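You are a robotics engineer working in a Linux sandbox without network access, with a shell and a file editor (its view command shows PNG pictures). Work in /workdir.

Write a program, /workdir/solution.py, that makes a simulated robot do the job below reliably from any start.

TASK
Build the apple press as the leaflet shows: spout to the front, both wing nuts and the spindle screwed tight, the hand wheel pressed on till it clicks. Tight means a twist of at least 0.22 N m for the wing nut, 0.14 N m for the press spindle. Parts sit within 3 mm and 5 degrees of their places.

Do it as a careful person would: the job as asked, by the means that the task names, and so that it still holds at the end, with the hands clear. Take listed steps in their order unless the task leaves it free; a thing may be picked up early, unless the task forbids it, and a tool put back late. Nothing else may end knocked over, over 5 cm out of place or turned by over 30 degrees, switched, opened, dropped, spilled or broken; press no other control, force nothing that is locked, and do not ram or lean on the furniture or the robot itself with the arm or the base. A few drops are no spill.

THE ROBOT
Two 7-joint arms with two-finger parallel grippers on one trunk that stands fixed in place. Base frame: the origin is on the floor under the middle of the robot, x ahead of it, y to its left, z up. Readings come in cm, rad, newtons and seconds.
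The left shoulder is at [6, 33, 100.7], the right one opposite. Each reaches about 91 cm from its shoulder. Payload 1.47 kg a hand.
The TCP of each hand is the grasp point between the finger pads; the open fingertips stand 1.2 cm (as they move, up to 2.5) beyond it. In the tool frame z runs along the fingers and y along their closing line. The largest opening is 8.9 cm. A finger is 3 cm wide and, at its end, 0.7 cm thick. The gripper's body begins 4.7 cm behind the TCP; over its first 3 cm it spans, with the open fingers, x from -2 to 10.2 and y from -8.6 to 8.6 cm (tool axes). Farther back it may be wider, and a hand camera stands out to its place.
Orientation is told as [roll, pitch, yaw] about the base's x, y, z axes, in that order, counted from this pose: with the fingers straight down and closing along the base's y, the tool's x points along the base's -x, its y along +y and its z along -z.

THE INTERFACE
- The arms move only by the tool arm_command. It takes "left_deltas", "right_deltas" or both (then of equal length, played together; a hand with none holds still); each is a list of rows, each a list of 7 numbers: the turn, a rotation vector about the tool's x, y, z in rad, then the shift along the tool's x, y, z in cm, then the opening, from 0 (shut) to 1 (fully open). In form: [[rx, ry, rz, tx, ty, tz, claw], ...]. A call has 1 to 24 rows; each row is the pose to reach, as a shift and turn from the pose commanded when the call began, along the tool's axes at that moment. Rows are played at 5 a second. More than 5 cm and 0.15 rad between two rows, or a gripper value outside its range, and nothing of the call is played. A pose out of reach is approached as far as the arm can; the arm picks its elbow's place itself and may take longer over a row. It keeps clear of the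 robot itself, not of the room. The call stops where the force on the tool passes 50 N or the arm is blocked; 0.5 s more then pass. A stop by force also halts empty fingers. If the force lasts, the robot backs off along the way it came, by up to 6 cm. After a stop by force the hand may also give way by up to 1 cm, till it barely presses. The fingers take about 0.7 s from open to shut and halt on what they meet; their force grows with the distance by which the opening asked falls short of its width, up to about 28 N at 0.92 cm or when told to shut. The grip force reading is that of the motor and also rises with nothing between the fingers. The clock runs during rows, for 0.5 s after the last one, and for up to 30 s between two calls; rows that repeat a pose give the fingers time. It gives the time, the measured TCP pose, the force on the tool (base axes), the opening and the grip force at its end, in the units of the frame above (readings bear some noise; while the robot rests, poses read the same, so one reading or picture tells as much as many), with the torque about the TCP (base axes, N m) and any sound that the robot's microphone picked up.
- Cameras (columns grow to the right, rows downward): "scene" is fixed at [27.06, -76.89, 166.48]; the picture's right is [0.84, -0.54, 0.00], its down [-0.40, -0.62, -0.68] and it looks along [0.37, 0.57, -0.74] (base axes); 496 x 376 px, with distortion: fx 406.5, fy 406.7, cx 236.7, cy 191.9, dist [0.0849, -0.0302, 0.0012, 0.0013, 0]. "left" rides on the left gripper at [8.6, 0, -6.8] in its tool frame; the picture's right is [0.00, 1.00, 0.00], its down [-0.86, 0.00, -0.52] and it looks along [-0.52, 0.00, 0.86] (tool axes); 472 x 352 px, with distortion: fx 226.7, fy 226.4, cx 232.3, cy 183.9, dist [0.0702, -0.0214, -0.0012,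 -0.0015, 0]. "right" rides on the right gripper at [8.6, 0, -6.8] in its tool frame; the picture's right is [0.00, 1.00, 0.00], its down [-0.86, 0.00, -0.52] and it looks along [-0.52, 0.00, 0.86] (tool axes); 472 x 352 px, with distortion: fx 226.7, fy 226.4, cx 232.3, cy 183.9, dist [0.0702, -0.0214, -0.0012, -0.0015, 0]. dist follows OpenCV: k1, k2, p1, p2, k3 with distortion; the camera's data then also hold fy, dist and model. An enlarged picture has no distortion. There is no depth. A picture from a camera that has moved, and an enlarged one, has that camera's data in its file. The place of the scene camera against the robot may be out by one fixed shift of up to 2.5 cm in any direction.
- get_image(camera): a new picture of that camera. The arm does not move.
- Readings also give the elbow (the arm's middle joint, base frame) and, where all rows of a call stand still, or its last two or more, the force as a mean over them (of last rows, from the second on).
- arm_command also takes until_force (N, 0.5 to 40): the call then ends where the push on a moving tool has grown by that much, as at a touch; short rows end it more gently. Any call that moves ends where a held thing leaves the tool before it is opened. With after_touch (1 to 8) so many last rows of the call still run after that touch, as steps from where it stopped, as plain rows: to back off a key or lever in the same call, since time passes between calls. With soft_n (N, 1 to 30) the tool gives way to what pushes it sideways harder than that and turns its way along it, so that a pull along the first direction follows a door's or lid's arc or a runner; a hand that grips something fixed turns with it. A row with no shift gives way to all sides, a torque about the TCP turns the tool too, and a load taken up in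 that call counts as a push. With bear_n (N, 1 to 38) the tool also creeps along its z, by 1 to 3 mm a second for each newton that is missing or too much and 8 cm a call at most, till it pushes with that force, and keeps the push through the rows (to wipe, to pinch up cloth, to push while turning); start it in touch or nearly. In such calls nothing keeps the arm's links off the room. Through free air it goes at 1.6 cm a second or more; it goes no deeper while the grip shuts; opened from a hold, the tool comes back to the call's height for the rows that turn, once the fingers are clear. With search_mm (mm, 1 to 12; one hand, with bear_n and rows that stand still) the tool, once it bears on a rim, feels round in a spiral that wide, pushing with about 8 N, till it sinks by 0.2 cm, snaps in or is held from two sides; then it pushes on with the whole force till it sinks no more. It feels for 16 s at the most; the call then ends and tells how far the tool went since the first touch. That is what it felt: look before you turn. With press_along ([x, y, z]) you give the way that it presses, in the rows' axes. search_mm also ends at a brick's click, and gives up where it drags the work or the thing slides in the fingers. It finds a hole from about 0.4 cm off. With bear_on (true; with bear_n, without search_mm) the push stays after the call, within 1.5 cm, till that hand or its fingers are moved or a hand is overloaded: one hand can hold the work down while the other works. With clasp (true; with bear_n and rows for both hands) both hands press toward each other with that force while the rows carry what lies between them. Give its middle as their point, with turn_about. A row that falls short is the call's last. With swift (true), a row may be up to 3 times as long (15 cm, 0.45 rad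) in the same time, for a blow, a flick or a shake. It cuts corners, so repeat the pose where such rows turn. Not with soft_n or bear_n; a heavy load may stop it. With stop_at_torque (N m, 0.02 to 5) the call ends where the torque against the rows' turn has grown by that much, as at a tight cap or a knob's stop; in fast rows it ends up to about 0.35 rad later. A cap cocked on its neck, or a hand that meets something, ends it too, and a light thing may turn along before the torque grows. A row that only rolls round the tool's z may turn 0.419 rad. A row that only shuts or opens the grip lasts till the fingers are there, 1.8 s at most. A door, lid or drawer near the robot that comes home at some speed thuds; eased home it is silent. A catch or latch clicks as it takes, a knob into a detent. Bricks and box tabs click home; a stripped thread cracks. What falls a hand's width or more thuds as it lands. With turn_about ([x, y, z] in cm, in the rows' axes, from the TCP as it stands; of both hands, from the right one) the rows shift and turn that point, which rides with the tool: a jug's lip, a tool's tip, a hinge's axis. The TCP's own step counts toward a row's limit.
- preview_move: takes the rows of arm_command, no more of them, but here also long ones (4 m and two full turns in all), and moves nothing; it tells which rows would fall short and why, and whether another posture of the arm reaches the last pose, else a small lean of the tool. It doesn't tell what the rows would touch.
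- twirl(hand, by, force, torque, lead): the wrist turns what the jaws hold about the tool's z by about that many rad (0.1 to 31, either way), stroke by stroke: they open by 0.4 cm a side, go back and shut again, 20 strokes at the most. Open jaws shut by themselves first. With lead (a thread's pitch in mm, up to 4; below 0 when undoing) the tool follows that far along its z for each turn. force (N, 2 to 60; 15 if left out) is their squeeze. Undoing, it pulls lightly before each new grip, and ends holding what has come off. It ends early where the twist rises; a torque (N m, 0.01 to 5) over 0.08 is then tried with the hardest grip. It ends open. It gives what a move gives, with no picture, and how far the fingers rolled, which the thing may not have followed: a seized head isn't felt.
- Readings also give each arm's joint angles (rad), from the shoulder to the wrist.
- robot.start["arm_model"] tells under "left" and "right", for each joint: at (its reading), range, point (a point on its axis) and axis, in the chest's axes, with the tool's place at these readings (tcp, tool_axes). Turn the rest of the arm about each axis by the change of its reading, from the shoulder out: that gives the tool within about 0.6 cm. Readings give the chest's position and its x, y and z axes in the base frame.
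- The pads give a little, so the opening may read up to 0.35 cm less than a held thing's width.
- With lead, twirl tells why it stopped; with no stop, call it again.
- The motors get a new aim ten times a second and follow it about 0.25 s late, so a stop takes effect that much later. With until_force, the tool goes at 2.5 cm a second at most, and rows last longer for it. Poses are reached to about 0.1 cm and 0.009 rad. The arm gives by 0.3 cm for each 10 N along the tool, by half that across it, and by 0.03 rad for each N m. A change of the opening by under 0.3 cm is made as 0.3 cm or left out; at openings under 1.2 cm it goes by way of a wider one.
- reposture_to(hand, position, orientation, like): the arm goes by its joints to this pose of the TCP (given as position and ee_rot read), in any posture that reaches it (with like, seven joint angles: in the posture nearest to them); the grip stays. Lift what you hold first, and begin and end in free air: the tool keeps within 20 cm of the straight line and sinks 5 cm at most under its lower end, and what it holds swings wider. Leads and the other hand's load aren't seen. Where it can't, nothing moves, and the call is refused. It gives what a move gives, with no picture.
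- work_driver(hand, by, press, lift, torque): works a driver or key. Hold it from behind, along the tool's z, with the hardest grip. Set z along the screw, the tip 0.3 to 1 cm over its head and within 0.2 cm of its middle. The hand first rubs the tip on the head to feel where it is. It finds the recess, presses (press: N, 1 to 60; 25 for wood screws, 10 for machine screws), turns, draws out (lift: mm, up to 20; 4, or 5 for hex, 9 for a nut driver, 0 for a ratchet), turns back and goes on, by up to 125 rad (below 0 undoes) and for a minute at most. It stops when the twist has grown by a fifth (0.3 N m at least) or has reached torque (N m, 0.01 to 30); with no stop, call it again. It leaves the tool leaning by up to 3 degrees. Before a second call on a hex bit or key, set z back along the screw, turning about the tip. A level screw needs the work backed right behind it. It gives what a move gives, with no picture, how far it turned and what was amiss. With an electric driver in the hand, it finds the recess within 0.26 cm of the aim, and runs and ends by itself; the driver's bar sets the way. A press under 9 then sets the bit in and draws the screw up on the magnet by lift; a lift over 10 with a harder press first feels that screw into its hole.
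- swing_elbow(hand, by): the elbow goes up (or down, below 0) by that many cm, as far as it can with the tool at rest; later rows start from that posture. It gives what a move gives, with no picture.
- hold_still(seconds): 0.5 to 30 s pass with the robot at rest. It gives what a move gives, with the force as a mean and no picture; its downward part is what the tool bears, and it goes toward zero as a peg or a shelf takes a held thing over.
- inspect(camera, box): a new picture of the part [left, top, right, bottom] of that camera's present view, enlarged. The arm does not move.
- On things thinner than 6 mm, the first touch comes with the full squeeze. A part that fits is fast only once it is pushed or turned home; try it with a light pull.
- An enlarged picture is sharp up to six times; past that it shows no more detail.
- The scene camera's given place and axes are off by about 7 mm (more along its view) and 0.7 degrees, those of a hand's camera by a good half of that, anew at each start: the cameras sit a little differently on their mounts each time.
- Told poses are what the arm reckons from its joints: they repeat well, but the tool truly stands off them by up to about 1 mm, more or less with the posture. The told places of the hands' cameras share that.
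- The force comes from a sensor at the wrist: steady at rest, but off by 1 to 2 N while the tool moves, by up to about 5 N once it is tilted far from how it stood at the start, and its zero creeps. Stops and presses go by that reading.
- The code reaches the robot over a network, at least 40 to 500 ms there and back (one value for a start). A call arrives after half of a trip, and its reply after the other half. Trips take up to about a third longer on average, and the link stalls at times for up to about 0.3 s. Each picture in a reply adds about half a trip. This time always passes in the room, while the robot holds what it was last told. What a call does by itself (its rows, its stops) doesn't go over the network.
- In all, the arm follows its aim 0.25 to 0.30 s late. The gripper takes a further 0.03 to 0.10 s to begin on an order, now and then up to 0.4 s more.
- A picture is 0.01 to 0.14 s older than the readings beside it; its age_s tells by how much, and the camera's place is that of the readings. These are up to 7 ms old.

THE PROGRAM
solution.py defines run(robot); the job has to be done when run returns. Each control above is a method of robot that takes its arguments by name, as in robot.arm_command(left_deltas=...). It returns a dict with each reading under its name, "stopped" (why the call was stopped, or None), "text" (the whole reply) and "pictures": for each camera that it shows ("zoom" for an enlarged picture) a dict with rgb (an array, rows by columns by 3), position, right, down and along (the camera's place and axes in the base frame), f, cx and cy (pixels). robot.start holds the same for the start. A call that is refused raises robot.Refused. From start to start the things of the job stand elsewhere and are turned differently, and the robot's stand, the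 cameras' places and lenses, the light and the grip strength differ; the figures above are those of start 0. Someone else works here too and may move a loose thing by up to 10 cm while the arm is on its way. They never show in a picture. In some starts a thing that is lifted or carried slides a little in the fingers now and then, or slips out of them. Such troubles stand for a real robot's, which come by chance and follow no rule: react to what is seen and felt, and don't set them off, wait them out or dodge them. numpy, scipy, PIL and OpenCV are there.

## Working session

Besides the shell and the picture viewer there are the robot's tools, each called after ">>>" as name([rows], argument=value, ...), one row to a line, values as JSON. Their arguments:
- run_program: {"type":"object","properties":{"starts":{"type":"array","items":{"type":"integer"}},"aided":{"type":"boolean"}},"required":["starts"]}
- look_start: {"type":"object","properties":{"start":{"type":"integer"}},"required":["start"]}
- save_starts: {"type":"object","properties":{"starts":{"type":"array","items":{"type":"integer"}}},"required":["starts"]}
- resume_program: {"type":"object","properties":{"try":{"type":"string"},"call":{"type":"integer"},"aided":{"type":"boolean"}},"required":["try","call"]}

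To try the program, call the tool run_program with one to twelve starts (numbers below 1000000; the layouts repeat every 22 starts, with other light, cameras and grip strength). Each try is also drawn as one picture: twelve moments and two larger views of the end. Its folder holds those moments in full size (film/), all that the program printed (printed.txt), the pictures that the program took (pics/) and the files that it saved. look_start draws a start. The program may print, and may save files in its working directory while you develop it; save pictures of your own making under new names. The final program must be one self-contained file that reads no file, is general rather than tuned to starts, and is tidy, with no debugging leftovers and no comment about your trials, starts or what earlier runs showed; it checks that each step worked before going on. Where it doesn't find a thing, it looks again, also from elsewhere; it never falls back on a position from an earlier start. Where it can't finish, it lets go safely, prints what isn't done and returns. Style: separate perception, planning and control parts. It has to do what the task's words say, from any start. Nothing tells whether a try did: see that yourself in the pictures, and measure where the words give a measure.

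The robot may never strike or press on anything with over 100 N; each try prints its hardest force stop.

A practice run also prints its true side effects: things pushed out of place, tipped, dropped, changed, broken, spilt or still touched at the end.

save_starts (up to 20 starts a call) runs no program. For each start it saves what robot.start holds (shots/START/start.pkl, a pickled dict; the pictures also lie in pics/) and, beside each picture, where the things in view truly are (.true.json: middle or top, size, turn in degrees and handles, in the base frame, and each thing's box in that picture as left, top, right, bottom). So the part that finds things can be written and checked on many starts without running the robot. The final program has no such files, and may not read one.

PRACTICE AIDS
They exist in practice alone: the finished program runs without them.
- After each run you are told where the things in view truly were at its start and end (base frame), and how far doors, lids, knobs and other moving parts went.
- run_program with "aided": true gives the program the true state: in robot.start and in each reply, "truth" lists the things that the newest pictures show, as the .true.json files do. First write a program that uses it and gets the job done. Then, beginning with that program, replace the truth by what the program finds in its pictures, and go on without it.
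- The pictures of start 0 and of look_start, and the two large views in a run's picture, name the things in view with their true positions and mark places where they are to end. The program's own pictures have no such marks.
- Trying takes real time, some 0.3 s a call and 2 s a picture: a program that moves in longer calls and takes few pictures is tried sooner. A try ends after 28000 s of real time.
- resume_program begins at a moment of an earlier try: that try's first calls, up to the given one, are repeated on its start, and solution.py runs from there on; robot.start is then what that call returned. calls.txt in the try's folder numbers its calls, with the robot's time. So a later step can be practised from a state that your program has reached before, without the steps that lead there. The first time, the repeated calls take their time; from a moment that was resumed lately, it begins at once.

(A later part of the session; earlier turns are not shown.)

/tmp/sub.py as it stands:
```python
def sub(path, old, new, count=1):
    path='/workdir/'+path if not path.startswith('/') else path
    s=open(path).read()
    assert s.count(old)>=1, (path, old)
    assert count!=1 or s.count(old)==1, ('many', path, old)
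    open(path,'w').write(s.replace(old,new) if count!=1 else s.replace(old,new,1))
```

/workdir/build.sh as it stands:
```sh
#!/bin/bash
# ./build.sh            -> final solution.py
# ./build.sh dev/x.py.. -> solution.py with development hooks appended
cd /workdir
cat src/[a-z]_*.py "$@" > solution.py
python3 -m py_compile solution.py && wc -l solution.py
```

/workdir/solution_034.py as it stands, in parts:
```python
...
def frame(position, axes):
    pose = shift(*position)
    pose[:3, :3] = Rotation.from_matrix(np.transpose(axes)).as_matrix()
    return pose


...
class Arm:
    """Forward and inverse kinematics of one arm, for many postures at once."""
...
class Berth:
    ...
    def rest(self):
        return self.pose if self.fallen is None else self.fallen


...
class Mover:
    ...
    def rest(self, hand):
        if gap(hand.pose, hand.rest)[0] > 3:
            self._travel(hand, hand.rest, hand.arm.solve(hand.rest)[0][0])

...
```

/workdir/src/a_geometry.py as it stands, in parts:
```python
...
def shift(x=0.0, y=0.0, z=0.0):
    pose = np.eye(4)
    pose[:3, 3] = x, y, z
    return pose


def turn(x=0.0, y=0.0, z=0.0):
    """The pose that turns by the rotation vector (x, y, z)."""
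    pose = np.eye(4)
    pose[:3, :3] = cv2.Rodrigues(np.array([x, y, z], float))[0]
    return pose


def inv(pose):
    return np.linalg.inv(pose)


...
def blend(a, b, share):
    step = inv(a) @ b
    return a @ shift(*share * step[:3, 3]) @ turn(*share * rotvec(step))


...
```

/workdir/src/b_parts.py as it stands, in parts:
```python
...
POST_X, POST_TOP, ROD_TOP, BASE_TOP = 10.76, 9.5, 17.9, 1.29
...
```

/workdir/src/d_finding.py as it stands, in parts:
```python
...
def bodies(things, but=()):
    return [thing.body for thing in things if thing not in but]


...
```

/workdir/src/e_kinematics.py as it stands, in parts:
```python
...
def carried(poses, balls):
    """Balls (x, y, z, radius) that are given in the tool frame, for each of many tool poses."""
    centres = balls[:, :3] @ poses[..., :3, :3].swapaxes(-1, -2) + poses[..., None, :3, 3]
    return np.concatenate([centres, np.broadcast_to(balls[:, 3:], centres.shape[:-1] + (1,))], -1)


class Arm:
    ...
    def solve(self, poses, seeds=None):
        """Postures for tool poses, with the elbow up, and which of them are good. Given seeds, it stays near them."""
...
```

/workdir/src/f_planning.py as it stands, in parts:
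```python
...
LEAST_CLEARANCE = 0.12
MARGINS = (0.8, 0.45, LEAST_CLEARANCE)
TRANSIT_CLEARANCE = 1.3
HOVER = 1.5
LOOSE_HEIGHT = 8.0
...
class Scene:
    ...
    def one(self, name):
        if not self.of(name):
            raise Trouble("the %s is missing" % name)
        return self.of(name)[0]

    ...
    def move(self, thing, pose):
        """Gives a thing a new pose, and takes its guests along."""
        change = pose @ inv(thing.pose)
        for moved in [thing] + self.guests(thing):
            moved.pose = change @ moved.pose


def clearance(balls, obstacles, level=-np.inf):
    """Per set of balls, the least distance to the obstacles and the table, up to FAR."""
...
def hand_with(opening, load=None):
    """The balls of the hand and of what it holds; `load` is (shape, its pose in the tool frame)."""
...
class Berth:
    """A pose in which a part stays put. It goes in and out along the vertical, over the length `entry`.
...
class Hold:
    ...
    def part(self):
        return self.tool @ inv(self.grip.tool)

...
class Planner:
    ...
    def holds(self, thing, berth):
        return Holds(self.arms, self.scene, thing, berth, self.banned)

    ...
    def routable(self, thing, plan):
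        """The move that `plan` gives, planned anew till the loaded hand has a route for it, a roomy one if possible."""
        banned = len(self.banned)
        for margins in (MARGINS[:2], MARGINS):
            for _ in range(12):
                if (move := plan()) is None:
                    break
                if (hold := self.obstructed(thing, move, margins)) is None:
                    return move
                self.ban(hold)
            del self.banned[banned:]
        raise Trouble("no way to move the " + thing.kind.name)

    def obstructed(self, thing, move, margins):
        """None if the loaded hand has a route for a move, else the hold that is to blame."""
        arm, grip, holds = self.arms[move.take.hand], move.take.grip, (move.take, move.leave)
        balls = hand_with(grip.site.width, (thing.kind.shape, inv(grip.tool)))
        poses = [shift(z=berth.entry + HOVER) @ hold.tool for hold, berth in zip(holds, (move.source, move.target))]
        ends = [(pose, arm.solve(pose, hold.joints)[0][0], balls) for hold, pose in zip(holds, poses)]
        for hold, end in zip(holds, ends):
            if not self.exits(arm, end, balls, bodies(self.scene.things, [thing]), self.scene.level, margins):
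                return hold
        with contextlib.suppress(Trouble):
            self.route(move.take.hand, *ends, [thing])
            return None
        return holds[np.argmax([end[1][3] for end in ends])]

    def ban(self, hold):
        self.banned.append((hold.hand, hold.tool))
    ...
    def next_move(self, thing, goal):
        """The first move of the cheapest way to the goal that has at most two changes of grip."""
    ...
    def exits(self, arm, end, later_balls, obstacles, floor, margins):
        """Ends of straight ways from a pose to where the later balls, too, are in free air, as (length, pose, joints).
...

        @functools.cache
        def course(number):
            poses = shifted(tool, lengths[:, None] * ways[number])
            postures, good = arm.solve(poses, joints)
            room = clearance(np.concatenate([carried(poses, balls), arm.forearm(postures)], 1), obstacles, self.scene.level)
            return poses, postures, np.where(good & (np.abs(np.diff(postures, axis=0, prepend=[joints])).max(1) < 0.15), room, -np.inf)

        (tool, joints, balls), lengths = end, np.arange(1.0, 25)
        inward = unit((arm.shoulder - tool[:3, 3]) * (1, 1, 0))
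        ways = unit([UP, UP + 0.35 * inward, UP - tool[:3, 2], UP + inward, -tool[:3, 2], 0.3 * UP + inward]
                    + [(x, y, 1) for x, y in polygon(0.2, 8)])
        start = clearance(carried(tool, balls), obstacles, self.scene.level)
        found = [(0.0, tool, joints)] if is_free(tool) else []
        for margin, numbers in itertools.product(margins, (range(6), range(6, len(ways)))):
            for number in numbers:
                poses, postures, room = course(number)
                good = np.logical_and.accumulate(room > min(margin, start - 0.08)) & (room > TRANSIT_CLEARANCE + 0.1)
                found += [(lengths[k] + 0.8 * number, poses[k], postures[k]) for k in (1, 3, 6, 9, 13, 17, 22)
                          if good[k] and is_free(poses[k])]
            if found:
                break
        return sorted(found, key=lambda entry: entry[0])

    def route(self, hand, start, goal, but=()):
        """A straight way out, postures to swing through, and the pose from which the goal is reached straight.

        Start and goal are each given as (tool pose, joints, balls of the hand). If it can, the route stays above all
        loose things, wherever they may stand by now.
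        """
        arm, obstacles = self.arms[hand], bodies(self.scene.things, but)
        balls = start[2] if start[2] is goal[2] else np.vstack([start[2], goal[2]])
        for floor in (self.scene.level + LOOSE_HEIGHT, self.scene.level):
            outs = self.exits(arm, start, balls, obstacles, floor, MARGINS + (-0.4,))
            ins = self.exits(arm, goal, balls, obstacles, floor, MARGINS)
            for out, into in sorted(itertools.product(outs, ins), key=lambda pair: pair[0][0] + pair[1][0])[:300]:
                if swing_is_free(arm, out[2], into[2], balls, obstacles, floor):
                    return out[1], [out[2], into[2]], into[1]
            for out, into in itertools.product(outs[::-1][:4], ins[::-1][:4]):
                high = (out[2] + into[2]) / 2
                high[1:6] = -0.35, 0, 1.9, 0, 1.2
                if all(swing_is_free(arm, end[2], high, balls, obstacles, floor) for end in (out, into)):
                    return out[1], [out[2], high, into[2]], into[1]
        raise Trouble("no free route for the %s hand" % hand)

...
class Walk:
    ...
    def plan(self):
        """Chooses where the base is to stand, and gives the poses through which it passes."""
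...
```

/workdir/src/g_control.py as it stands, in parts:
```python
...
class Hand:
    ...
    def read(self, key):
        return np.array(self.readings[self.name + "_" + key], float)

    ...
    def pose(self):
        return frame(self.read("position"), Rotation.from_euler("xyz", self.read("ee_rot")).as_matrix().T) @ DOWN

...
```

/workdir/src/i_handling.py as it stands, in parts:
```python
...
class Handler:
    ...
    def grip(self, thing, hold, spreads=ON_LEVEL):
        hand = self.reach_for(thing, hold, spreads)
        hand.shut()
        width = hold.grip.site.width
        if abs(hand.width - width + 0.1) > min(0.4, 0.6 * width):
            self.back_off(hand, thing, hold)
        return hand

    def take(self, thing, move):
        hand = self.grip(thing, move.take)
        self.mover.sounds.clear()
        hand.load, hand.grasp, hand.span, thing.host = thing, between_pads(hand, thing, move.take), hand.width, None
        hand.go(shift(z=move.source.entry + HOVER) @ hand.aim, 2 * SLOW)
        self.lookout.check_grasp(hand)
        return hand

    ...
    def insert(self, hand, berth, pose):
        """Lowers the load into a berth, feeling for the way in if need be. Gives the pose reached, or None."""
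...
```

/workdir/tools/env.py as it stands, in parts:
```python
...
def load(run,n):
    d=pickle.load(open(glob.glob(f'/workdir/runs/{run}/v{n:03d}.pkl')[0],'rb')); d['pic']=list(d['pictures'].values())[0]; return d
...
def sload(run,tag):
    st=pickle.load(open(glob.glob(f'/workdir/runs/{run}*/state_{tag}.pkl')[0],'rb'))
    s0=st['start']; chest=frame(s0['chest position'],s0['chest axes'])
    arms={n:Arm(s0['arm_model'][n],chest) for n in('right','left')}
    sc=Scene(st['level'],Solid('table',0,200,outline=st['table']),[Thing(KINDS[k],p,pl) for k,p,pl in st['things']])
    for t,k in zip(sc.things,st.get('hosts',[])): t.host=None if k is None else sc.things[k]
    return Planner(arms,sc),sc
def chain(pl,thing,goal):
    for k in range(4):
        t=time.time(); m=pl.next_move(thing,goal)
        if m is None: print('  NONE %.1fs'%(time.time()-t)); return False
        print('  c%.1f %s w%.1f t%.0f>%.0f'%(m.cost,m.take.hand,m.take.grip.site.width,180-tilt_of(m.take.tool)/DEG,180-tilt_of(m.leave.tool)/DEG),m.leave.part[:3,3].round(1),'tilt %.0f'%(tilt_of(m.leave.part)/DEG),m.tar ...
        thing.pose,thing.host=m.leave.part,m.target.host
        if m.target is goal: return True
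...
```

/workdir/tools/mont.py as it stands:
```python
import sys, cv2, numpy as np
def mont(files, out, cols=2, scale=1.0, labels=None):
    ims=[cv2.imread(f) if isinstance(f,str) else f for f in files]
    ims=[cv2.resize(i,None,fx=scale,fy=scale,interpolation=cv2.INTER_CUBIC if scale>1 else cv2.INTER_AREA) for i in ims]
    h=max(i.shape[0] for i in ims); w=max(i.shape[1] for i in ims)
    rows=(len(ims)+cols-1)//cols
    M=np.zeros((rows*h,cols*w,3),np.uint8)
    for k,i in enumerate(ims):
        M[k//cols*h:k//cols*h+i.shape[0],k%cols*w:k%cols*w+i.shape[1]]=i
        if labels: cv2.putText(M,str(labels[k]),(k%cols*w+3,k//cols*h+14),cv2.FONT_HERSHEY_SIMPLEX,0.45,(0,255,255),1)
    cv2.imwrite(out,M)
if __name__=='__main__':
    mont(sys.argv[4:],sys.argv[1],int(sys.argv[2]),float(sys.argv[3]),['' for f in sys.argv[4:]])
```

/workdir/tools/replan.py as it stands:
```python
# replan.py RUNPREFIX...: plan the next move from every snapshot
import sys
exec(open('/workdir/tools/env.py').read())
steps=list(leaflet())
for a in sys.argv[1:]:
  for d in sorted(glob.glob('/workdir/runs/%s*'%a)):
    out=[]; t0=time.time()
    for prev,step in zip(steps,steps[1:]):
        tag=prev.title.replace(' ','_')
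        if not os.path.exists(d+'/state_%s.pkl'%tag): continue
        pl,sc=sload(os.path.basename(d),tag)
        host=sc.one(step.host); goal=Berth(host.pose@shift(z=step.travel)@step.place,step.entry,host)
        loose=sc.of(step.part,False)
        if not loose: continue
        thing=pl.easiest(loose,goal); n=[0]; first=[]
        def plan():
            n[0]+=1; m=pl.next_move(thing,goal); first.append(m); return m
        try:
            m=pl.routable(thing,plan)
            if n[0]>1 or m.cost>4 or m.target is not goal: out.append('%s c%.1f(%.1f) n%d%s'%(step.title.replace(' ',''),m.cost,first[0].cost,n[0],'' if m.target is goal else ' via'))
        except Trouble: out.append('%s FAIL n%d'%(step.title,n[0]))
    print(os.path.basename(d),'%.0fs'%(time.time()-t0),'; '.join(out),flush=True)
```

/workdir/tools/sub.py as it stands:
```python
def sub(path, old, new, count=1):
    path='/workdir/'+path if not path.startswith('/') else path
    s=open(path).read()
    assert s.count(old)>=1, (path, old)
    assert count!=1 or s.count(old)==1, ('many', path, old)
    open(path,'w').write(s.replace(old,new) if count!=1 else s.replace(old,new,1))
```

```bash
cd /workdir && python3 - <<'E'
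import sys; sys.path.insert(0,'tools')
from sub import sub
sub('src/f_planning.py','''lengths = end, np.arange(1.0, 25)''','''lengths = end, np.arange(0.5, 24, 0.5)''')
sub('src/f_planning.py','''for k in (1, 3, 6, 9, 13, 17, 22)''','''for k in (3, 7, 13, 19, 27, 35, 45)''')
sub('src/f_planning.py','''prepend=[joints])).max(1) < 0.15)''','''prepend=[joints])).max(1) < 0.08)''')
E
cat > /tmp/a.py <<'E'
exec(open('/workdir/tools/env.py').read())
for run in ('041_start33','041_start45'):
    pl,sc=sload(run,'base_within_reach')
    base=sc.one('base'); pan=sc.one('pan'); goal=Berth(base.pose@shift(z=BASE_TOP),1.3,base)
    m=pl.routable(pan,lambda: pl.next_move(pan,goal)); print(m.cost,m.leave.tool[:3,3],len(pl.banned),m.target is goal)
    arm=pl.arms[m.take.hand]; grip=m.take.grip
    balls=hand_with(grip.site.width,(pan.kind.shape,inv(grip.tool)))
    poses=[shift(z=b.entry+HOVER)@h.tool for h,b in ((m.take,m.source),(m.leave,m.target))]
    ends=[(p,arm.solve(p,h.joints)[0][0],balls) for p,h in zip(poses,(m.take,m.leave))]
    out,post,into=pl.route(m.take.hand,*ends,[pan]); print(into[:3,3])
    print([round(float(clearance(carried(blend(into,poses[1],s),balls),bodies(sc.things,[pan]))),2) for s in np.linspace(0,1,30)])
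E
python3 /tmp/a.py
```

```text
6.058741675626987 [64.716 -1.789 78.691] 0 True
[61.97  -1.789 95.22 ]
[1.8, 1.64, 1.29, 1.04, 0.91, 0.89, 0.88, 0.87, 0.87, 0.87, 0.83, 0.63, 0.47, 0.44, 0.52, 0.61, 0.54, 0.24, 0.16, 0.24, 0.33, 0.42, 0.51, 0.6, 0.69, 0.78, 0.88, 0.97, 1.06, 1.15]
0.9946970996568505 [ 58.837 -13.63   78.454] 0 True
[ 58.837 -13.63   91.254]
[2.39, 2.39, 2.39, 2.39, 2.39, 2.39, 2.39, 2.39, 2.39, 2.38, 2.18, 2.02, 1.91, 1.86, 1.86, 1.86, 1.86, 1.86, 1.86, 1.86, 1.86, 1.86, 1.86, 1.86, 1.86, 1.86, 1.86, 1.86, 1.86, 1.63]
```

```bash
cd /workdir && python3 - <<'E'
import sys; sys.path.insert(0,'tools')
from sub import sub
sub('src/f_planning.py','''        for margins in (MARGINS[:2], MARGINS):
            for _ in range(12):
                if (move := plan()) is None:
                    break
                if (hold := self.obstructed(thing, move, margins)) is None:
''','''        for margins in (ROOMY, TIGHT):
            for _ in range(12):
                if (move := plan()) is None:
                    break
                if (hold := self.obstructed(thing, move, margins)) is None:
''')
sub('src/f_planning.py','''        for hold, end in zip(holds, ends):
            if not self.exits(arm, end, balls, bodies(self.scene.things, [thing]), self.scene.level, margins):
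                return hold
        with contextlib.suppress(Trouble):
            self.route(move.take.hand, *ends, [thing])
            return None
        return holds[np.argmax([end[1][3] for end in ends])]
''','''        with contextlib.suppress(Trouble):
            self.route(move.take.hand, *ends, [thing], [margins])
            return None
        obstacles, floor = bodies(self.scene.things, [thing]), self.scene.level + LOOSE_HEIGHT
        return holds[np.argmax([(not self.exits(arm, end, balls, obstacles, floor, margins)) + 0.1 * end[1][3] for end in ends])]
''')
sub('src/f_planning.py','''    def route(self, hand, start, goal, but=()):''','''    def route(self, hand, start, goal, but=(), allowed=(ROOMY, TIGHT)):''')
sub('src/f_planning.py','''        for floor in (self.scene.level + LOOSE_HEIGHT, self.scene.level):
            outs = self.exits(arm, start, balls, obstacles, floor, MARGINS + (-0.4,))
            ins = self.exits(arm, goal, balls, obstacles, floor, MARGINS)
''','''        for margins, floor in itertools.product(allowed, (self.scene.level + LOOSE_HEIGHT, self.scene.level)):
            outs = self.exits(arm, start, balls, obstacles, floor, margins + (-0.4,) * (margins is TIGHT))
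            ins = self.exits(arm, goal, balls, obstacles, floor, margins)
''')
sub('src/f_planning.py','''MARGINS = (0.8, 0.45, LEAST_CLEARANCE)
''','''ROOMY, TIGHT = (0.8, 0.45), (0.8, 0.45, LEAST_CLEARANCE)
''')
E
python3 /tmp/a.py; (timeout 500 python3 tools/replan.py 041 037 > /tmp/r1.txt 2>&1 &) ; timeout 500 python3 tools/replan.py 040 034; sleep 30; cat /tmp/r1.txt
```

```text
6.058741675626987 [64.716 -1.789 78.691] 0 True
[65.108 -1.789 83.453]
[1.41, 1.41, 1.4, 1.39, 1.38, 1.37, 1.36, 1.36, 1.35, 1.34, 1.33, 1.32, 1.31, 1.31, 1.3, 1.29, 1.28, 1.28, 1.27, 1.26, 1.25, 1.25, 1.24, 1.23, 1.22, 1.21, 1.19, 1.18, 1.17, 1.15]
0.9946970996568505 [ 58.837 -13.63   78.454] 0 True
[ 58.837 -13.63   91.254]
[2.39, 2.39, 2.39, 2.39, 2.39, 2.39, 2.39, 2.39, 2.39, 2.38, 2.18, 2.02, 1.91, 1.86, 1.86, 1.86, 1.86, 1.86, 1.86, 1.86, 1.86, 1.86, 1.86, 1.86, 1.86, 1.86, 1.86, 1.86, 1.86, 1.63]
040_start25 59s baskethoop c11.1(11.1) n1 via; secondwingnut c3.4(3.4) n1 via
040_start26 53s spindle c9.7(9.7) n1
040_start27 59s stave7 c4.3(4.3) n1; firstwingnut c9.5(9.5) n1; secondwingnut c6.8(6.8) n1 via
040_start29 43s baskethoop c4.7(4.7) n1
040_start30 61s crossbeam c0.0(0.0) n1 via; secondwingnut c7.2(7.2) n1 via; spindle c8.9(8.9) n1
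040_start32 49s secondwingnut c5.1(5.1) n1 via
034_start10 43s secondwingnut c5.2(5.2) n1 via
034_start11 87s juicepan c0.1(0.1) n1 via; secondspacer c7.1(7.1) n1; secondwingnut c4.2(4.2) n1 via; spindle c5.3(5.3) n1 via
041_start31 60s spindle c10.7(10.7) n1
041_start33 72s juicepan c6.1(6.1) n1; secondwingnut c4.2(4.2) n1 via; spindle c5.7(5.7) n1 via
041_start45 22s stave 7 FAIL n2
041_start47 51s baskethoop c11.1(11.1) n1 via; secondwingnut c3.4(3.4) n1 via
037_start22 60s juicepan c0.1(0.1) n1 via; stave8 c5.6(4.9) n2; secondwingnut c6.2(6.2) n1 via
037_start23 45s 
037_start24 70s baskethoop c7.9(7.9) n1 via; firstwingnut c8.7(8.7) n1; secondwingnut c4.8(4.8) n1 via; spindle c8.9(8.9) n1
037_start28 57s stave6 c4.8(4.8) n1; stave7 c5.0(5.0) n1; baskethoop c7.7(7.7) n1 via; spindle c0.1(0.1) n1 via
```

```bash
cd /workdir && python3 - <<'E'
import sys; sys.path.insert(0,'tools')
from sub import sub
sub('src/f_planning.py','''        for margins in (ROOMY, TIGHT):
            for _ in range(12):
                if (move := plan()) is None:
                    break
                if (hold := self.obstructed(thing, move, margins)) is None:
''','''        for roomy in (True, False):
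            for _ in range(12):
                if (move := plan()) is None:
                    break
                if (hold := self.obstructed(thing, move, roomy)) is None:
''')
sub('src/f_planning.py','''    def obstructed(self, thing, move, margins):''','''    def obstructed(self, thing, move, roomy):''')
sub('src/f_planning.py','''[thing], [margins])''','''[thing], roomy)''')
sub('src/f_planning.py','''obstacles, floor, margins)) + 0.1''','''obstacles, floor, ROOMY)) + 0.1''')
sub('src/f_planning.py','''but=(), allowed=(ROOMY, TIGHT)):''','''but=(), roomy=False):''')
sub('src/f_planning.py','''        for margins, floor in itertools.product(allowed, (self.scene.level + LOOSE_HEIGHT, self.scene.level)):
            outs = self.exits(arm, start, balls, obstacles, floor, margins + (-0.4,) * (margins is TIGHT))
            ins = self.exits(arm, goal, balls, obstacles, floor, margins)
''','''        for floor in self.scene.level + np.array([LOOSE_HEIGHT] if roomy else [LOOSE_HEIGHT, 0]):
            outs = self.exits(arm, start, balls, obstacles, floor, ROOMY if roomy else TIGHT + (-0.4,))
            ins = self.exits(arm, goal, balls, obstacles, floor, ROOMY if roomy else TIGHT)
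''')
sub('src/f_planning.py','''        loose things, wherever they may stand by now.''','''        loose things, wherever they may stand by now; a roomy route has to, and passes nothing narrowly.''')
E
python3 /tmp/a.py; (timeout 500 python3 tools/replan.py 041 037 > /tmp/r1.txt 2>&1 &) ; timeout 500 python3 tools/replan.py 040 034; sleep 30; cat /tmp/r1.txt
```

```text
0.09783112318672647 [76.011 29.105 77.168] 1 False
[76.011 29.105 88.668]
[3.0, 3.0, 3.0, 3.0, 3.0, 3.0, 3.0, 3.0, 3.0, 3.0, 3.0, 3.0, 3.0, 3.0, 3.0, 3.0, 3.0, 3.0, 3.0, 3.0, 3.0, 3.0, 3.0, 3.0, 3.0, 3.0, 3.0, 3.0, 3.0, 3.0]
0.9946970996568505 [ 58.837 -13.63   78.454] 0 True
[ 58.837 -13.63   91.254]
[2.39, 2.39, 2.39, 2.39, 2.39, 2.39, 2.39, 2.39, 2.39, 2.38, 2.18, 2.02, 1.91, 1.86, 1.86, 1.86, 1.86, 1.86, 1.86, 1.86, 1.86, 1.86, 1.86, 1.86, 1.86, 1.86, 1.86, 1.86, 1.86, 1.63]
040_start25 55s baskethoop c11.1(11.1) n1 via; secondwingnut c3.4(3.4) n1 via
040_start26 50s spindle c9.7(9.7) n1
040_start27 58s stave7 c4.3(4.3) n1; firstwingnut c9.5(9.5) n1; secondwingnut c6.8(6.8) n1 via
040_start29 44s baskethoop c4.7(4.7) n1
040_start30 64s crossbeam c0.0(0.0) n1 via; secondwingnut c7.2(7.2) n1 via; spindle c8.9(8.9) n1
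040_start32 51s secondwingnut c5.1(5.1) n1 via
034_start10 47s secondwingnut c5.2(5.2) n1 via
034_start11 86s juicepan c0.1(0.1) n1 via; secondspacer c7.1(7.1) n1; secondwingnut c4.2(4.2) n1 via; spindle c5.3(5.3) n1 via
041_start31 56s spindle c10.7(10.7) n1
041_start33 74s juicepan c0.1(6.1) n2 via; secondwingnut c4.2(4.2) n1 via; spindle c5.7(5.7) n1 via
041_start45 21s stave 7 FAIL n2
041_start47 51s baskethoop c11.1(11.1) n1 via; secondwingnut c3.4(3.4) n1 via
037_start22 63s juicepan c0.1(0.1) n1 via; stave8 c5.6(4.9) n2; secondwingnut c6.2(6.2) n1 via
037_start23 48s 
037_start24 73s baskethoop c7.9(7.9) n1 via; firstwingnut c8.7(8.7) n1; secondwingnut c4.8(4.8) n1 via; spindle c8.9(8.9) n1
037_start28 58s stave6 c4.8(4.8) n1; stave7 c5.0(5.0) n1; baskethoop c7.7(7.7) n1 via; spindle c0.1(0.1) n1 via
```

```bash
cd /workdir && ./build.sh && python3 -c "import solution" && cp solution.py solution_042.py && tail -12 solution.py
```

```text
2638 solution.py


def run(robot):
    assembly = Assembly(robot)
    try:
        assembly.build()
    except Trouble as trouble:
        print(trouble)
    finally:
        assembly.withdraw()
    undone = assembly.undone()
    print("Not done: " + ", ".join(step.title for step in undone) if undone else "The press is built.")
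```

>>> run_program(starts=[45,33])

```text
start 45: the program ran to its end; ended at 2247 s after 680 calls; force stops 0; side effects: none; picture: runs/043_start45/film.png
truly, at the start (base frame, cm): apple press base middle [70.2, -14.5, 82.9], turned -85.0 degrees; juice pan middle [79.8, 10.2, 75.2], turned -93.0 degrees; basket disc middle [80.9, -37.3, 75.6], turned -90.0 degrees; basket stave middle [53.1, 19.1, 78.3], turned -86.0 degrees; basket stave middle [53.4, 14.6, 78.3], turned -86.0 degrees; basket stave middle [53.7, 10.0, 78.3], turned -86.0 degrees; basket stave middle [54.0, 5.4, 78.3], turned -86.0 degrees; basket stave middle [59.5, 19.6, 78.3], turned -86.0 degrees; basket stave middle [59.8, 15.0, 78.3], turned -86.0 degrees; basket stave middle [60.1, 10.4, 78.3], turned -86.0 degrees; basket stave middle [60.4, 5.8, 78.3], turned -86.0 degrees; basket hoop middle [85.3, -56.8, 74.8], turned -99.0 degrees; pressing plate middle [69.7, 30.7, 77.1], turned -158.0 degrees; cross beam middle [55.7, -15.0, 75.6], turned -92.0 degrees; brass spacer middle [65.4, -34.9, 76.0], turned -145.0 degrees; brass spacer middle [86.8, -23.5, 76.0], turned 39.0 degrees
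truly, at the end (base frame, cm): apple press base middle [66.1, -16.3, 82.9], turned -87.0 degrees; juice pan middle [64.4, -16.4, 76.5], turned -87.0 degrees; basket disc middle [66.1, -16.3, 77.3], turned -86.0 degrees; basket stave middle [71.0, -16.0, 80.0], turned -87.0 degrees; basket stave middle [69.4, -12.7, 80.0], turned 139.0 degrees; basket stave middle [62.9, -20.0, 80.0], turned 139.0 degrees; basket stave middle [62.5, -13.1, 80.0], turned -131.0 degrees; basket stave middle [65.8, -11.5, 80.0], turned -176.0 degrees; basket stave middle [61.2, -16.6, 80.0], turned 94.0 degrees; basket stave middle [69.8, -19.6, 80.0], turned -131.0 degrees; basket stave middle [66.4, -21.2, 80.0], turned -177.0 degrees; basket hoop middle [66.1, -16.3, 83.2], turned -87.0 degrees; pressing plate middle [66.1, -16.3, 82.0], turned 159.0 degrees; cross beam middle [66.1, -16.2, 89.1], turned -87.0 degrees; brass spacer middle [65.7, -5.4, 85.5], turned -142.0 degrees; brass spacer middle [66.6, -27.0, 85.5], turned 179.0 degrees
juice pan: no free route for the left hand
basket hoop: the hoop slipped
The press is built.

start 33: the program ran to its end; ended at 2346 s after 755 calls; force stops 0; side effects: none; picture: runs/043_start33/film.png
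truly, at the start (base frame, cm): apple press base middle [72.6, -11.1, 82.9], turned -90.0 degrees; juice pan middle [79.3, 16.6, 75.2], turned 101.0 degrees; basket disc middle [81.1, -36.5, 75.6], turned -101.0 degrees; basket stave middle [54.8, 24.0, 78.3], turned -94.0 degrees; basket stave middle [54.5, 19.4, 78.3], turned -94.0 degrees; basket stave middle [54.2, 14.8, 78.3], turned -94.0 degrees; basket stave middle [53.9, 10.2, 78.3], turned -94.0 degrees; basket stave middle [61.2, 23.6, 78.3], turned -94.0 degrees; basket stave middle [60.9, 19.0, 78.3], turned -94.0 degrees; basket stave middle [60.6, 14.4, 78.3], turned -94.0 degrees; basket stave middle [60.3, 9.8, 78.3], turned -94.0 degrees; basket hoop middle [75.4, -56.3, 74.8], turned -166.0 degrees; pressing plate middle [72.3, 37.8, 77.1], turned -117.0 degrees; cross beam middle [57.9, -8.8, 75.6], turned -91.0 degrees; brass spacer middle [63.7, -38.5, 76.0], turned 10.0 degrees; brass spacer middle [52.2, -34.8, 76.0], turned 26.0 degrees
truly, at the end (base frame, cm): apple press base middle [63.6, -10.0, 82.9], turned -81.0 degrees; juice pan middle [62.1, -10.3, 76.5], turned -81.0 degrees; basket disc middle [63.7, -10.0, 77.3], turned -81.0 degrees; basket stave middle [67.6, -13.0, 80.0], turned -126.0 degrees; basket stave middle [60.8, -14.0, 80.0], turned -36.0 degrees; basket stave middle [64.5, -14.9, 80.0], turned -171.0 degrees; basket stave middle [62.9, -5.2, 80.0], turned -171.0 degrees; basket stave middle [58.8, -10.8, 80.0], turned -81.0 degrees; basket stave middle [68.5, -9.3, 80.0], turned 99.0 degrees; basket stave middle [59.7, -7.2, 80.0], turned -126.0 degrees; basket stave middle [66.6, -6.1, 80.0], turned 144.0 degrees; basket hoop middle [63.6, -10.0, 83.2],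 turned -82.0 degrees; pressing plate middle [63.7, -9.9, 82.0], turned -153.0 degrees; cross beam middle [63.7, -10.0, 89.1], turned -81.0 degrees; brass spacer middle [62.0, 0.7, 85.5], turned 34.0 degrees; brass spacer middle [65.3, -20.6, 85.5], turned 64.0 degrees
first spacer: the spacer is not where it was
The press is built.
```

```bash
cd /workdir && cat src/e_kinematics.py; W=250 ./lg 041_start45 159 176 >/dev/null; grep "^\[1\(6[0-9]\|7[0-6]\)\]" runs/041_start45/log.txt | cut -c1-200; grep "^\[1\(6[0-3]\|7[2-5]\)\]" runs/041_start45/full.txt | cut -c1-200
```

```text
# ======================================================================================
# Planning: the arm's kinematics
# ======================================================================================

def frame(position, axes):
    pose = shift(*position)
    pose[:3, :3] = Rotation.from_matrix(np.transpose(axes)).as_matrix()
    return pose


def shifted(poses, offsets):
    """Poses moved by offsets in the base frame; both broadcast."""
    shape = np.broadcast_shapes(poses.shape[:-2], np.shape(offsets)[:-1])
    moved = np.broadcast_to(poses, shape + (4, 4)).copy()
    moved[..., :3, 3] += offsets
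    return moved


def carried(poses, balls):
    """Balls (x, y, z, radius) that are given in the tool frame, for each of many tool poses."""
    centres = balls[:, :3] @ poses[..., :3, :3].swapaxes(-1, -2) + poses[..., None, :3, 3]
    return np.concatenate([centres, np.broadcast_to(balls[:, 3:], centres.shape[:-1] + (1,))], -1)


class Arm:
    """Forward and inverse kinematics of one arm, for many postures at once."""

    STRAIGHTEST_ELBOW = 2.43
    KEEP_NEAR_ZERO = np.array([0, 0, 0.6, 0, 0.15, 0, 0])

    def __init__(self, model, chest):
        self.rest = np.array(model["at"])
        self.low, self.high = (np.array(model["range"]) + (0.1, -0.1)).T
        self.low[3], self.high[3], self.high[5] = 0.5, self.STRAIGHTEST_ELBOW, 2.3
        self.points, self.axes = apply(chest, model["point"]), unit(model["axis"]) @ chest[:3, :3].T
        self.tool = chest @ frame(model["tcp"], model["tool_axes"])
        self.shoulder = self.points[0]
        self.crosses = np.array([np.cross(np.eye(3), axis) for axis in self.axes])

    def chain(self, joints):
        """Per posture: the tool's pose, a point on each joint's axis and the direction of that axis."""
        count = len(joints)
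        rotation, offset = np.tile(np.eye(3), (count, 1, 1)), np.zeros((count, 3))
        points, axes = np.empty((count, 7, 3)), np.empty((count, 7, 3))
        for k, cross in enumerate(self.crosses):
            points[:, k], axes[:, k] = rotation @ self.points[k] + offset, rotation @ self.axes[k]
            angle = (joints[:, k] - self.rest[k])[:, None, None]
            rotation = rotation @ (np.eye(3) + np.sin(angle) * cross + (1 - np.cos(angle)) * (cross @ cross))
            offset = points[:, k] - rotation @ self.points[k]
        tools = np.tile(EYE, (count, 1, 1))
        tools[:, :3, :3], tools[:, :3, 3] = rotation @ self.tool[:3, :3], rotation @ self.tool[:3, 3] + offset
        return tools, points, axes

    def seeds(self, poses):
        wrists = poses[:, :3, 3] - 25 * poses[:, :3, 2] - self.shoulder
        bearing = np.arctan2(wrists[:, 1], wrists[:, 0])
        outward = np.cos(bearing) * poses[:, 0, 2] + np.sin(bearing) * poses[:, 1, 2]
        joints = np.tile([0, 0.3, 0, 1.7, 0, 0, 0.0], (len(poses), 1))
        joints[:, 0], joints[:, 5] = bearing * self.axes[0, 2], 1.4 - np.arctan2(outward, -poses[:, 2, 2])
        tools, _, axes = self.chain(joints)
        have, want = tools[:, :3, 0], poses[:, :3, 0]
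        joints[:, 6] = np.arctan2((np.cross(have, want) * axes[:, 6]).sum(1), (have * want).sum(1))
        return joints

    def solve(self, poses, seeds=None):
        """Postures for tool poses, with the elbow up, and which of them are good. Given seeds, it stays near them."""
        poses = poses.reshape(-1, 4, 4)
        fresh = seeds is None
        joints = self.seeds(poses) if fresh else np.array(np.broadcast_to(seeds, (len(poses), 7)))
        miss = np.full(len(poses), np.inf)
        active = np.flatnonzero(np.linalg.norm(poses[:, :3, 3] - 24.7 * poses[:, :3, 2] - self.shoulder, axis=1) < 73)
        for round_ in range(24 if fresh else 12):
            if not len(active):
                break
            tools, points, axes = self.chain(joints[active])
            turned = poses[active, :3, :3] @ tools[:, :3, :3].swapaxes(1, 2)
            error = np.hstack([(poses[active, :3, 3] - tools[:, :3, 3]) / 30, Rotation.from_matrix(turned).as_rotvec()])
            miss[active] = np.linalg.norm(error, axis=1)
            jacobian = np.concatenate([np.cross(axes, tools[:, None, :3, 3] - points) / 30, axes], 2)
            bias = -self.KEEP_NEAR_ZERO * joints[active] * (fresh and round_ < 14)
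            error -= (bias[:, None] @ jacobian)[:, 0]
            step = bias + (jacobian @ np.linalg.solve(jacobian.swapaxes(1, 2) @ jacobian + 4e-4 * np.eye(6), error[..., None]))[..., 0]
            largest = np.abs(step).max(1)
            joints[active] += step * np.minimum(1, 0.45 / (largest + 1e-9))[:, None]
            joints[active, 3] = np.minimum(joints[active, 3], self.STRAIGHTEST_ELBOW + 0.1)
            active = active[(largest > 0.01) | (miss[active] > 1e-3)]
        if fresh:
            joints[:, 6] = wrap(joints[:, 6])
        return joints, (miss < 4e-3) & (joints > self.low).all(1) & (joints < self.high).all(1)

    def strain(self, joints):
        """How awkward postures are: stretched, twisted, or near a limit or the wrist's dead point."""
        size = np.abs(joints)
        return (1.5 * ramp(size[:, 3], 2.1, self.STRAIGHTEST_ELBOW) + 1.2 * ramp(size[:, 6], 2.3, 3.0) + 0.05 * size[:, 6]
                + 0.6 * size[:, 2] + 0.3 * size[:, 4] + 0.5 * ramp(size[:, 5], 0.25, 0.0))

    def forearm(self, joints):
        """Balls that cover the forearm and the wrist."""
        _, points, axes = self.chain(joints)
        wrist = points[:, 5]
        back = axes[:, 4] * np.sign(((points[:, 3] - wrist) * axes[:, 4]).sum(1, keepdims=True))
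        centres = [wrist + length * back for length in (12, 18, 24)]
        for side in (-axes[:, 5], axes[:, 5]):
            centres += [wrist + 3.5 * side, wrist + 6 * back + 2.5 * side, (wrist + points[:, 6]) / 2 + side]
        return np.pad(np.stack(centres, 1), ((0, 0), (0, 0), (0, 1)), constant_values=6.0)
[162] travel right [ 40.  -49.5 112. ] calls 3 miss [ 0.01  -0.075 -0.04 ] [0.1  0.02 0.25] dq 0.06
[165] travel left [74.9 14.4 82.2] calls 3 miss [-0.036  0.022  0.016] [0.03 0.05 0.16] dq 0.21
[166] refit pan sup 0.84 n511 [-0.012  0.011  0.   ] [0.   0.   0.18] err [0.02 0.03 0.02] yaw 0.2 (true tilt 0)
[171] grasp pan sup 0.70 n241 tool-frame [-0.028 -0.002 -0.003] [ 0.02 -0.14 -0.16] w 0.32 err [-0.01  0.09  0.16] yaw -0.5 (true tilt 1)
[171] TROUBLE Trouble('no free route for the left hand') ['travel:1959', '_travel:2709', '_travel:1963', 'route:1650']
[175] travel left [76.  16.  80.2] calls 3 miss [0.03  0.    0.019] [ 0.   -0.13 -0.13] dq 0.06
[176] arm_command {'until_force': 5.0} -> stopped in row 21 (left hand): TOUCH
[160] t415.8 r arm_ n24 [ -0.812  -0.086   1.596   2.735 -30.951 -26.842   0.473] -> [41.13, -49.44, 111.85] [0.007, 0.42, -3.074] w4.24 F[-0.1, 0.3, -0.3] T[-0.05, -0.02, 0.01] g0.0
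[161] t417.2 r arm_ n3 [-0.017  0.015  0.058 -0.967  0.106 -0.549  0.473] -> [40.05, -49.63, 111.91] [-0.005, 0.435, -3.136] w4.24 F[0.0, 0.3, -0.4] T[-0.03, 0.0, 0.02] g0.0
[162] t418.6 r arm_ n3 [-0.001  0.     0.    -0.    -0.035 -0.023  0.473] -> [40.01, -49.59, 111.96] [-0.002, 0.436, -3.138] w4.24 F[-0.2, 0.3, -0.3] T[-0.03, -0.03, 0.01] g0.0
[163] t424.6 l arm_ n24 [-0.283 -0.225  1.49  24.602 19.419 23.334  0.323] -> [72.13, 30.03, 101.2] [-0.109, 0.056, 1.625] w2.88 F[-0.4, -0.2, 0.4] T[0.03, -0.03, 0.0] g0.0
[173] t451.3 l arm_ n13 [-0.     0.     0.     1.006  3.156 -9.435  0.   ] -> [71.62, 15.29, 88.1] [0.0, -0.002, 0.997] w0.32 F[0.0, -0.2, -2.5] T[0.14, 0.18, -0.02] g25.7
[174] t455.3 l arm_ n16 [-0.    -0.001 -1.045 -2.218 -1.032  1.283  0.   ] -> [73.72, 16.58, 86.78] [-0.002, -0.001, 2.042] w0.32 F[-0.1, -0.2, -2.4] T[-0.06, 0.17, -0.01] g25.4
[175] t458.9 l arm_ n10 [-0.    -0.     0.     1.52  -1.755  6.604  0.   ] -> [76.03, 16.0, 80.23] [-0.002, -0.001, 2.04] w0.32 F[-0.2, 0.0, -2.6] T[-0.08, 0.16, -0.01] g25.6
```

```bash
cd /workdir && cat > /tmp/a.py <<'E'
exec(open('/workdir/tools/env.py').read())
pl,sc=sload('041_start45','base_within_reach')
base=sc.one('base'); pan=sc.one('pan'); goal=Berth(base.pose@shift(z=BASE_TOP),1.3,base)
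m=pl.routable(pan,lambda: pl.next_move(pan,goal)); print(m.cost,m.take.joints,m.leave.joints)
arm=pl.arms[m.take.hand]; grip=m.take.grip
balls=hand_with(grip.site.width,(pan.kind.shape,inv(grip.tool)))
poses=[shift(z=b.entry+HOVER)@h.tool for h,b in ((m.take,m.source),(m.leave,m.target))]
ends=[(p,arm.solve(p,h.joints)[0][0],balls) for p,h in zip(poses,(m.take,m.leave))]
out,post,into=pl.route(m.take.hand,*ends,[pan]); print(out[:3,3],np.array(post),into[:3,3])
obst=bodies(sc.things,[pan])
for e in ends: print([(round(l,1),p[:3,3].round(0).tolist()) for l,p,q in pl.exits(arm,e,balls,obst,sc.level+8,TIGHT)])
for d in (-0.3,-0.2,-0.1,0.1,0.2,0.3):
    q=ends[0][1].copy(); q[2]+=d; q=arm.solve(poses[0],q)[0][0]
    try: o,p,i=pl.route(m.take.hand,(poses[0],q,balls),ends[1],[pan]); print(d,o[:3,3],len(p),i[:3,3])
    except Trouble as t: print(d,t,len(pl.exits(arm,(poses[0],q,balls),balls,obst,sc.level+8,TIGHT)))
E
python3 /tmp/a.py
```

```text
0.9946970996568505 [ 0.264  1.177  0.     0.767 -0.     1.198 -1.883] [ 0.723  1.086 -0.     0.896  0.     1.16  -1.253]
[59.215 18.618 94.927] [[ 0.263  0.285  0.001  1.731 -0.     1.126 -1.883]
 [ 0.493 -0.35   0.     1.9    0.     1.2   -1.568]
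 [ 0.723  1.07  -0.     0.559  0.     1.513 -1.253]] [ 58.837 -13.63   91.254]
[(np.float64(10.8), [72.0, 15.0, 88.0]), (np.float64(14.8), [70.0, 16.0, 92.0]), (np.float64(16.4), [65.0, 17.0, 89.0]), (np.float64(18.8), [69.0, 16.0, 96.0]), (np.float64(20.4), [63.0, 18.0, 91.0]), (np.float64(23.8), [68.0, 16.0, 100.0]), (np.float64(25.4), [59.0, 19.0, 95.0])]
[(np.float64(7.0), [59.0, -14.0, 88.0]), (np.float64(8.6), [59.0, -14.0, 88.0]), (np.float64(10.0), [59.0, -14.0, 91.0]), (np.float64(10.2), [59.0, -14.0, 88.0]), (np.float64(11.6), [59.0, -14.0, 91.0]), (np.float64(13.2), [59.0, -14.0, 91.0])]
-0.3 [59.215 18.618 94.927] 3 [ 58.837 -13.63   91.254]
-0.2 [59.215 18.618 94.927] 3 [ 58.837 -13.63   91.254]
-0.1 [59.215 18.618 94.927] 3 [ 58.837 -13.63   91.254]
0.1 [59.215 18.618 94.927] 3 [ 58.837 -13.63   91.254]
0.2 [59.215 18.618 94.927] 3 [ 58.837 -13.63   91.254]
0.3 [ 67.58   16.359 100.372] 3 [ 58.837 -13.63   91.254]
```

```bash
cd /workdir && cat > /tmp/b.py <<'E'
exec(open('/workdir/tools/env.py').read())
pl,sc=sload('041_start45','base_within_reach')
arm=pl.arms['left']; print(arm.low,arm.high,arm.shoulder,arm.rest)
for q4 in (0,0.3,0.5,0.8,1.2,1.7,2.1,2.43):
    T,P,A=arm.chain(np.array([[0,0.3,0,q4,0,1.0,0]])); print(q4,np.linalg.norm(P[0,5]-P[0,1]).round(1),np.linalg.norm(P[0,5]-arm.shoulder).round(1))
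E
python3 /tmp/b.py
```

```text
[-2.954 -1.925 -2.954  0.5   -2.954 -1.558 -2.954] [2.954 1.959 2.954 2.43  2.954 2.3   2.954] [  5.99  32.99 100.71] [ 0.683 -0.303 -0.263  2.127 -0.08   1.309 -2.688]
0 63.6 63.6
0.3 64.8 64.8
0.5 64.8 64.8
0.8 63.6 63.6
1.2 59.8 59.8
1.7 51.8 51.8
2.1 43.0 43.0
2.43 34.5 34.5
```

```bash
cd /workdir && grep -n "STRAIGHTEST" -r src_bak025 solution_034.py exp dev tools 2>/dev/null | cut -c1-200 | head; cat > /tmp/b.py <<'E'
exec(open('/workdir/tools/env.py').read())
for f in sorted(glob.glob('/workdir/shots/*/start.pkl'))[:4]:
    s=pickle.load(open(f,'rb')); chest=frame(s['chest position'],s['chest axes'])
    for n in ('left','right'):
        arm=Arm(s['arm_model'][n],chest)
        print(f[-14:],n,np.array(s['arm_model'][n]['range'])[3],arm.rest[3],[float(np.linalg.norm(np.subtract(*arm.chain(np.array([[0,0.3,0,q4,0,1.0,0]]))[1][0,[5,1]])).round(1)) for q4 in (0,0.5,1.2,2.1,2.43,2.8)])
print(s['arm_model']['left'])
E
python3 /tmp/b.py
```

```text
src_bak025/e_kinematics.py:30:    STRAIGHTEST_ELBOW = 2.43
src_bak025/e_kinematics.py:36:        self.low[3], self.high[3], self.high[5] = 0.5, self.STRAIGHTEST_ELBOW, 2.3
src_bak025/e_kinematics.py:87:            joints[active, 3] = np.minimum(joints[active, 3], self.STRAIGHTEST_ELBOW + 0.1)
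src_bak025/e_kinematics.py:96:        return (1.5 * ramp(size[:, 3], 2.1, self.STRAIGHTEST_ELBOW) + 1.2 * ramp(size[:, 6], 2.3, 3.0) + 0.05 * size[:, 6]
solution_034.py:1098:    STRAIGHTEST_ELBOW = 2.43
solution_034.py:1104:        self.low[3], self.high[3], self.high[5] = 0.5, self.STRAIGHTEST_ELBOW, 2.3
solution_034.py:1155:            joints[active, 3] = np.minimum(joints[active, 3], self.STRAIGHTEST_ELBOW + 0.1)
solution_034.py:1164:        return (1.5 * ramp(size[:, 3], 2.1, self.STRAIGHTEST_ELBOW) + 1.2 * ramp(size[:, 6], 2.3, 3.0) + 0.05 * size[:, 6]
ts/0/start.pkl left [-0.052  3.159] 2.11656 [63.6, 64.8, 59.8, 43.0, 34.5, 24.0]
ts/0/start.pkl right [-0.052  3.159] 1.95425 [63.6, 64.8, 59.8, 43.0, 34.5, 24.0]
ts/1/start.pkl left [-0.052  3.159] 2.20365 [63.6, 64.8, 59.8, 43.0, 34.5, 24.0]
ts/1/start.pkl right [-0.052  3.159] 2.07432 [63.6, 64.8, 59.8, 43.0, 34.5, 24.0]
s/10/start.pkl left [-0.052  3.159] 2.1204 [63.6, 64.8, 59.8, 43.0, 34.5, 24.0]
s/10/start.pkl right [-0.052  3.159] 1.95512 [63.6, 64.8, 59.8, 43.0, 34.5, 24.0]
s/11/start.pkl left [-0.052  3.159] 1.69768 [63.6, 64.8, 59.8, 43.0, 34.5, 24.0]
s/11/start.pkl right [-0.052  3.159] 1.98741 [63.6, 64.8, 59.8, 43.0, 34.5, 24.0]
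{'at': [2.00032, -0.84544, -1.43326, 1.69768, -0.83584, 1.58738, -2.52567], 'range': [[-3.05433, 3.05433], [-2.02458, 2.05949], [-3.05433, 3.05433], [-0.05236, 3.15905], [-3.05433, 3.05433], [-1.65806, 3.10669], [-3.05433, 3.05433]], 'point': [[6.0, 33.0, 0.0], [6.0, 33.0, 0.0], [15.13, 52.93, 19.44], [19.66, 50.33, 19.98], [50.86, 35.3, 25.79], [50.86, 35.3, 25.79], [57.08, 30.92, 16.1]], 'axis': [[0.0, 0.0, -1.0], [0.9092, -0.4164, 0.0], [-0.3116, -0.6803, -0.6634], [0.3983, 0.5404, -0.7412], [-0.8163, 0.5773, -0.0178], [0.5774, 0.8165, 0.0008], [-0.0014, 0.0, 1.0]], 'slides': [False, False, False, False, False, False, False], 'tcp': [57.1, 30.92, 1.12], 'tool_axes': [[-1.0, -0.0005, -0.0014], [-0.0005, 1.0, 0.0], [0.0014, 0.0, -1.0]]}
```

```bash
cd /workdir && cat >> /tmp/a.py <<'E'
rng=np.random.default_rng(0)
for k in range(10):
    g=inv(grip.tool)@turn(*rng.normal(0,0.006,3))@shift(*rng.normal(0,0.05,3))
    b=hand_with(0.3,(pan.kind.shape,g)); goal_=shift(z=2.8)@m.leave.part@inv(g)
    e=(goal_,arm.solve(goal_,m.leave.joints)[0][0],b); s=(ends[0][0],ends[0][1],b)
    ins=pl.exits(arm,e,b,obst,sc.level+8,TIGHT)
    try: o,p,i=pl.route(m.take.hand,s,e,[pan]); print(k,o[:3,3],len(p),i[:3,3],len(ins))
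    except Trouble as t: print(k,t,[(round(float(l),1),p[:3,3].round(0).tolist()) for l,p,q in ins])
E
python3 /tmp/a.py | tail -10
```

```text
0 [59.215 18.618 94.927] 3 [ 58.886 -13.604  91.244] 6
1 [59.215 18.618 94.927] 3 [ 58.956 -13.633  91.282] 6
2 [59.215 18.618 94.927] 3 [ 58.667 -13.756  91.179] 6
3 [59.215 18.618 94.927] 3 [ 58.882 -13.479  91.228] 6
4 no free route for the left hand [(7.0, [59.0, -14.0, 88.0]), (8.6, [59.0, -14.0, 88.0]), (10.2, [59.0, -14.0, 88.0])]
5 [59.215 18.618 94.927] 3 [ 58.743 -13.637  91.2  ] 6
6 [59.215 18.618 94.927] 3 [ 58.855 -13.531  91.155] 6
7 [59.215 18.618 94.927] 3 [ 58.87  -13.569  91.191] 6
8 [59.215 18.618 94.927] 3 [ 58.98  -13.555  91.262] 6
9 [59.215 18.618 94.927] 3 [ 58.796 -13.551  91.225] 6
```

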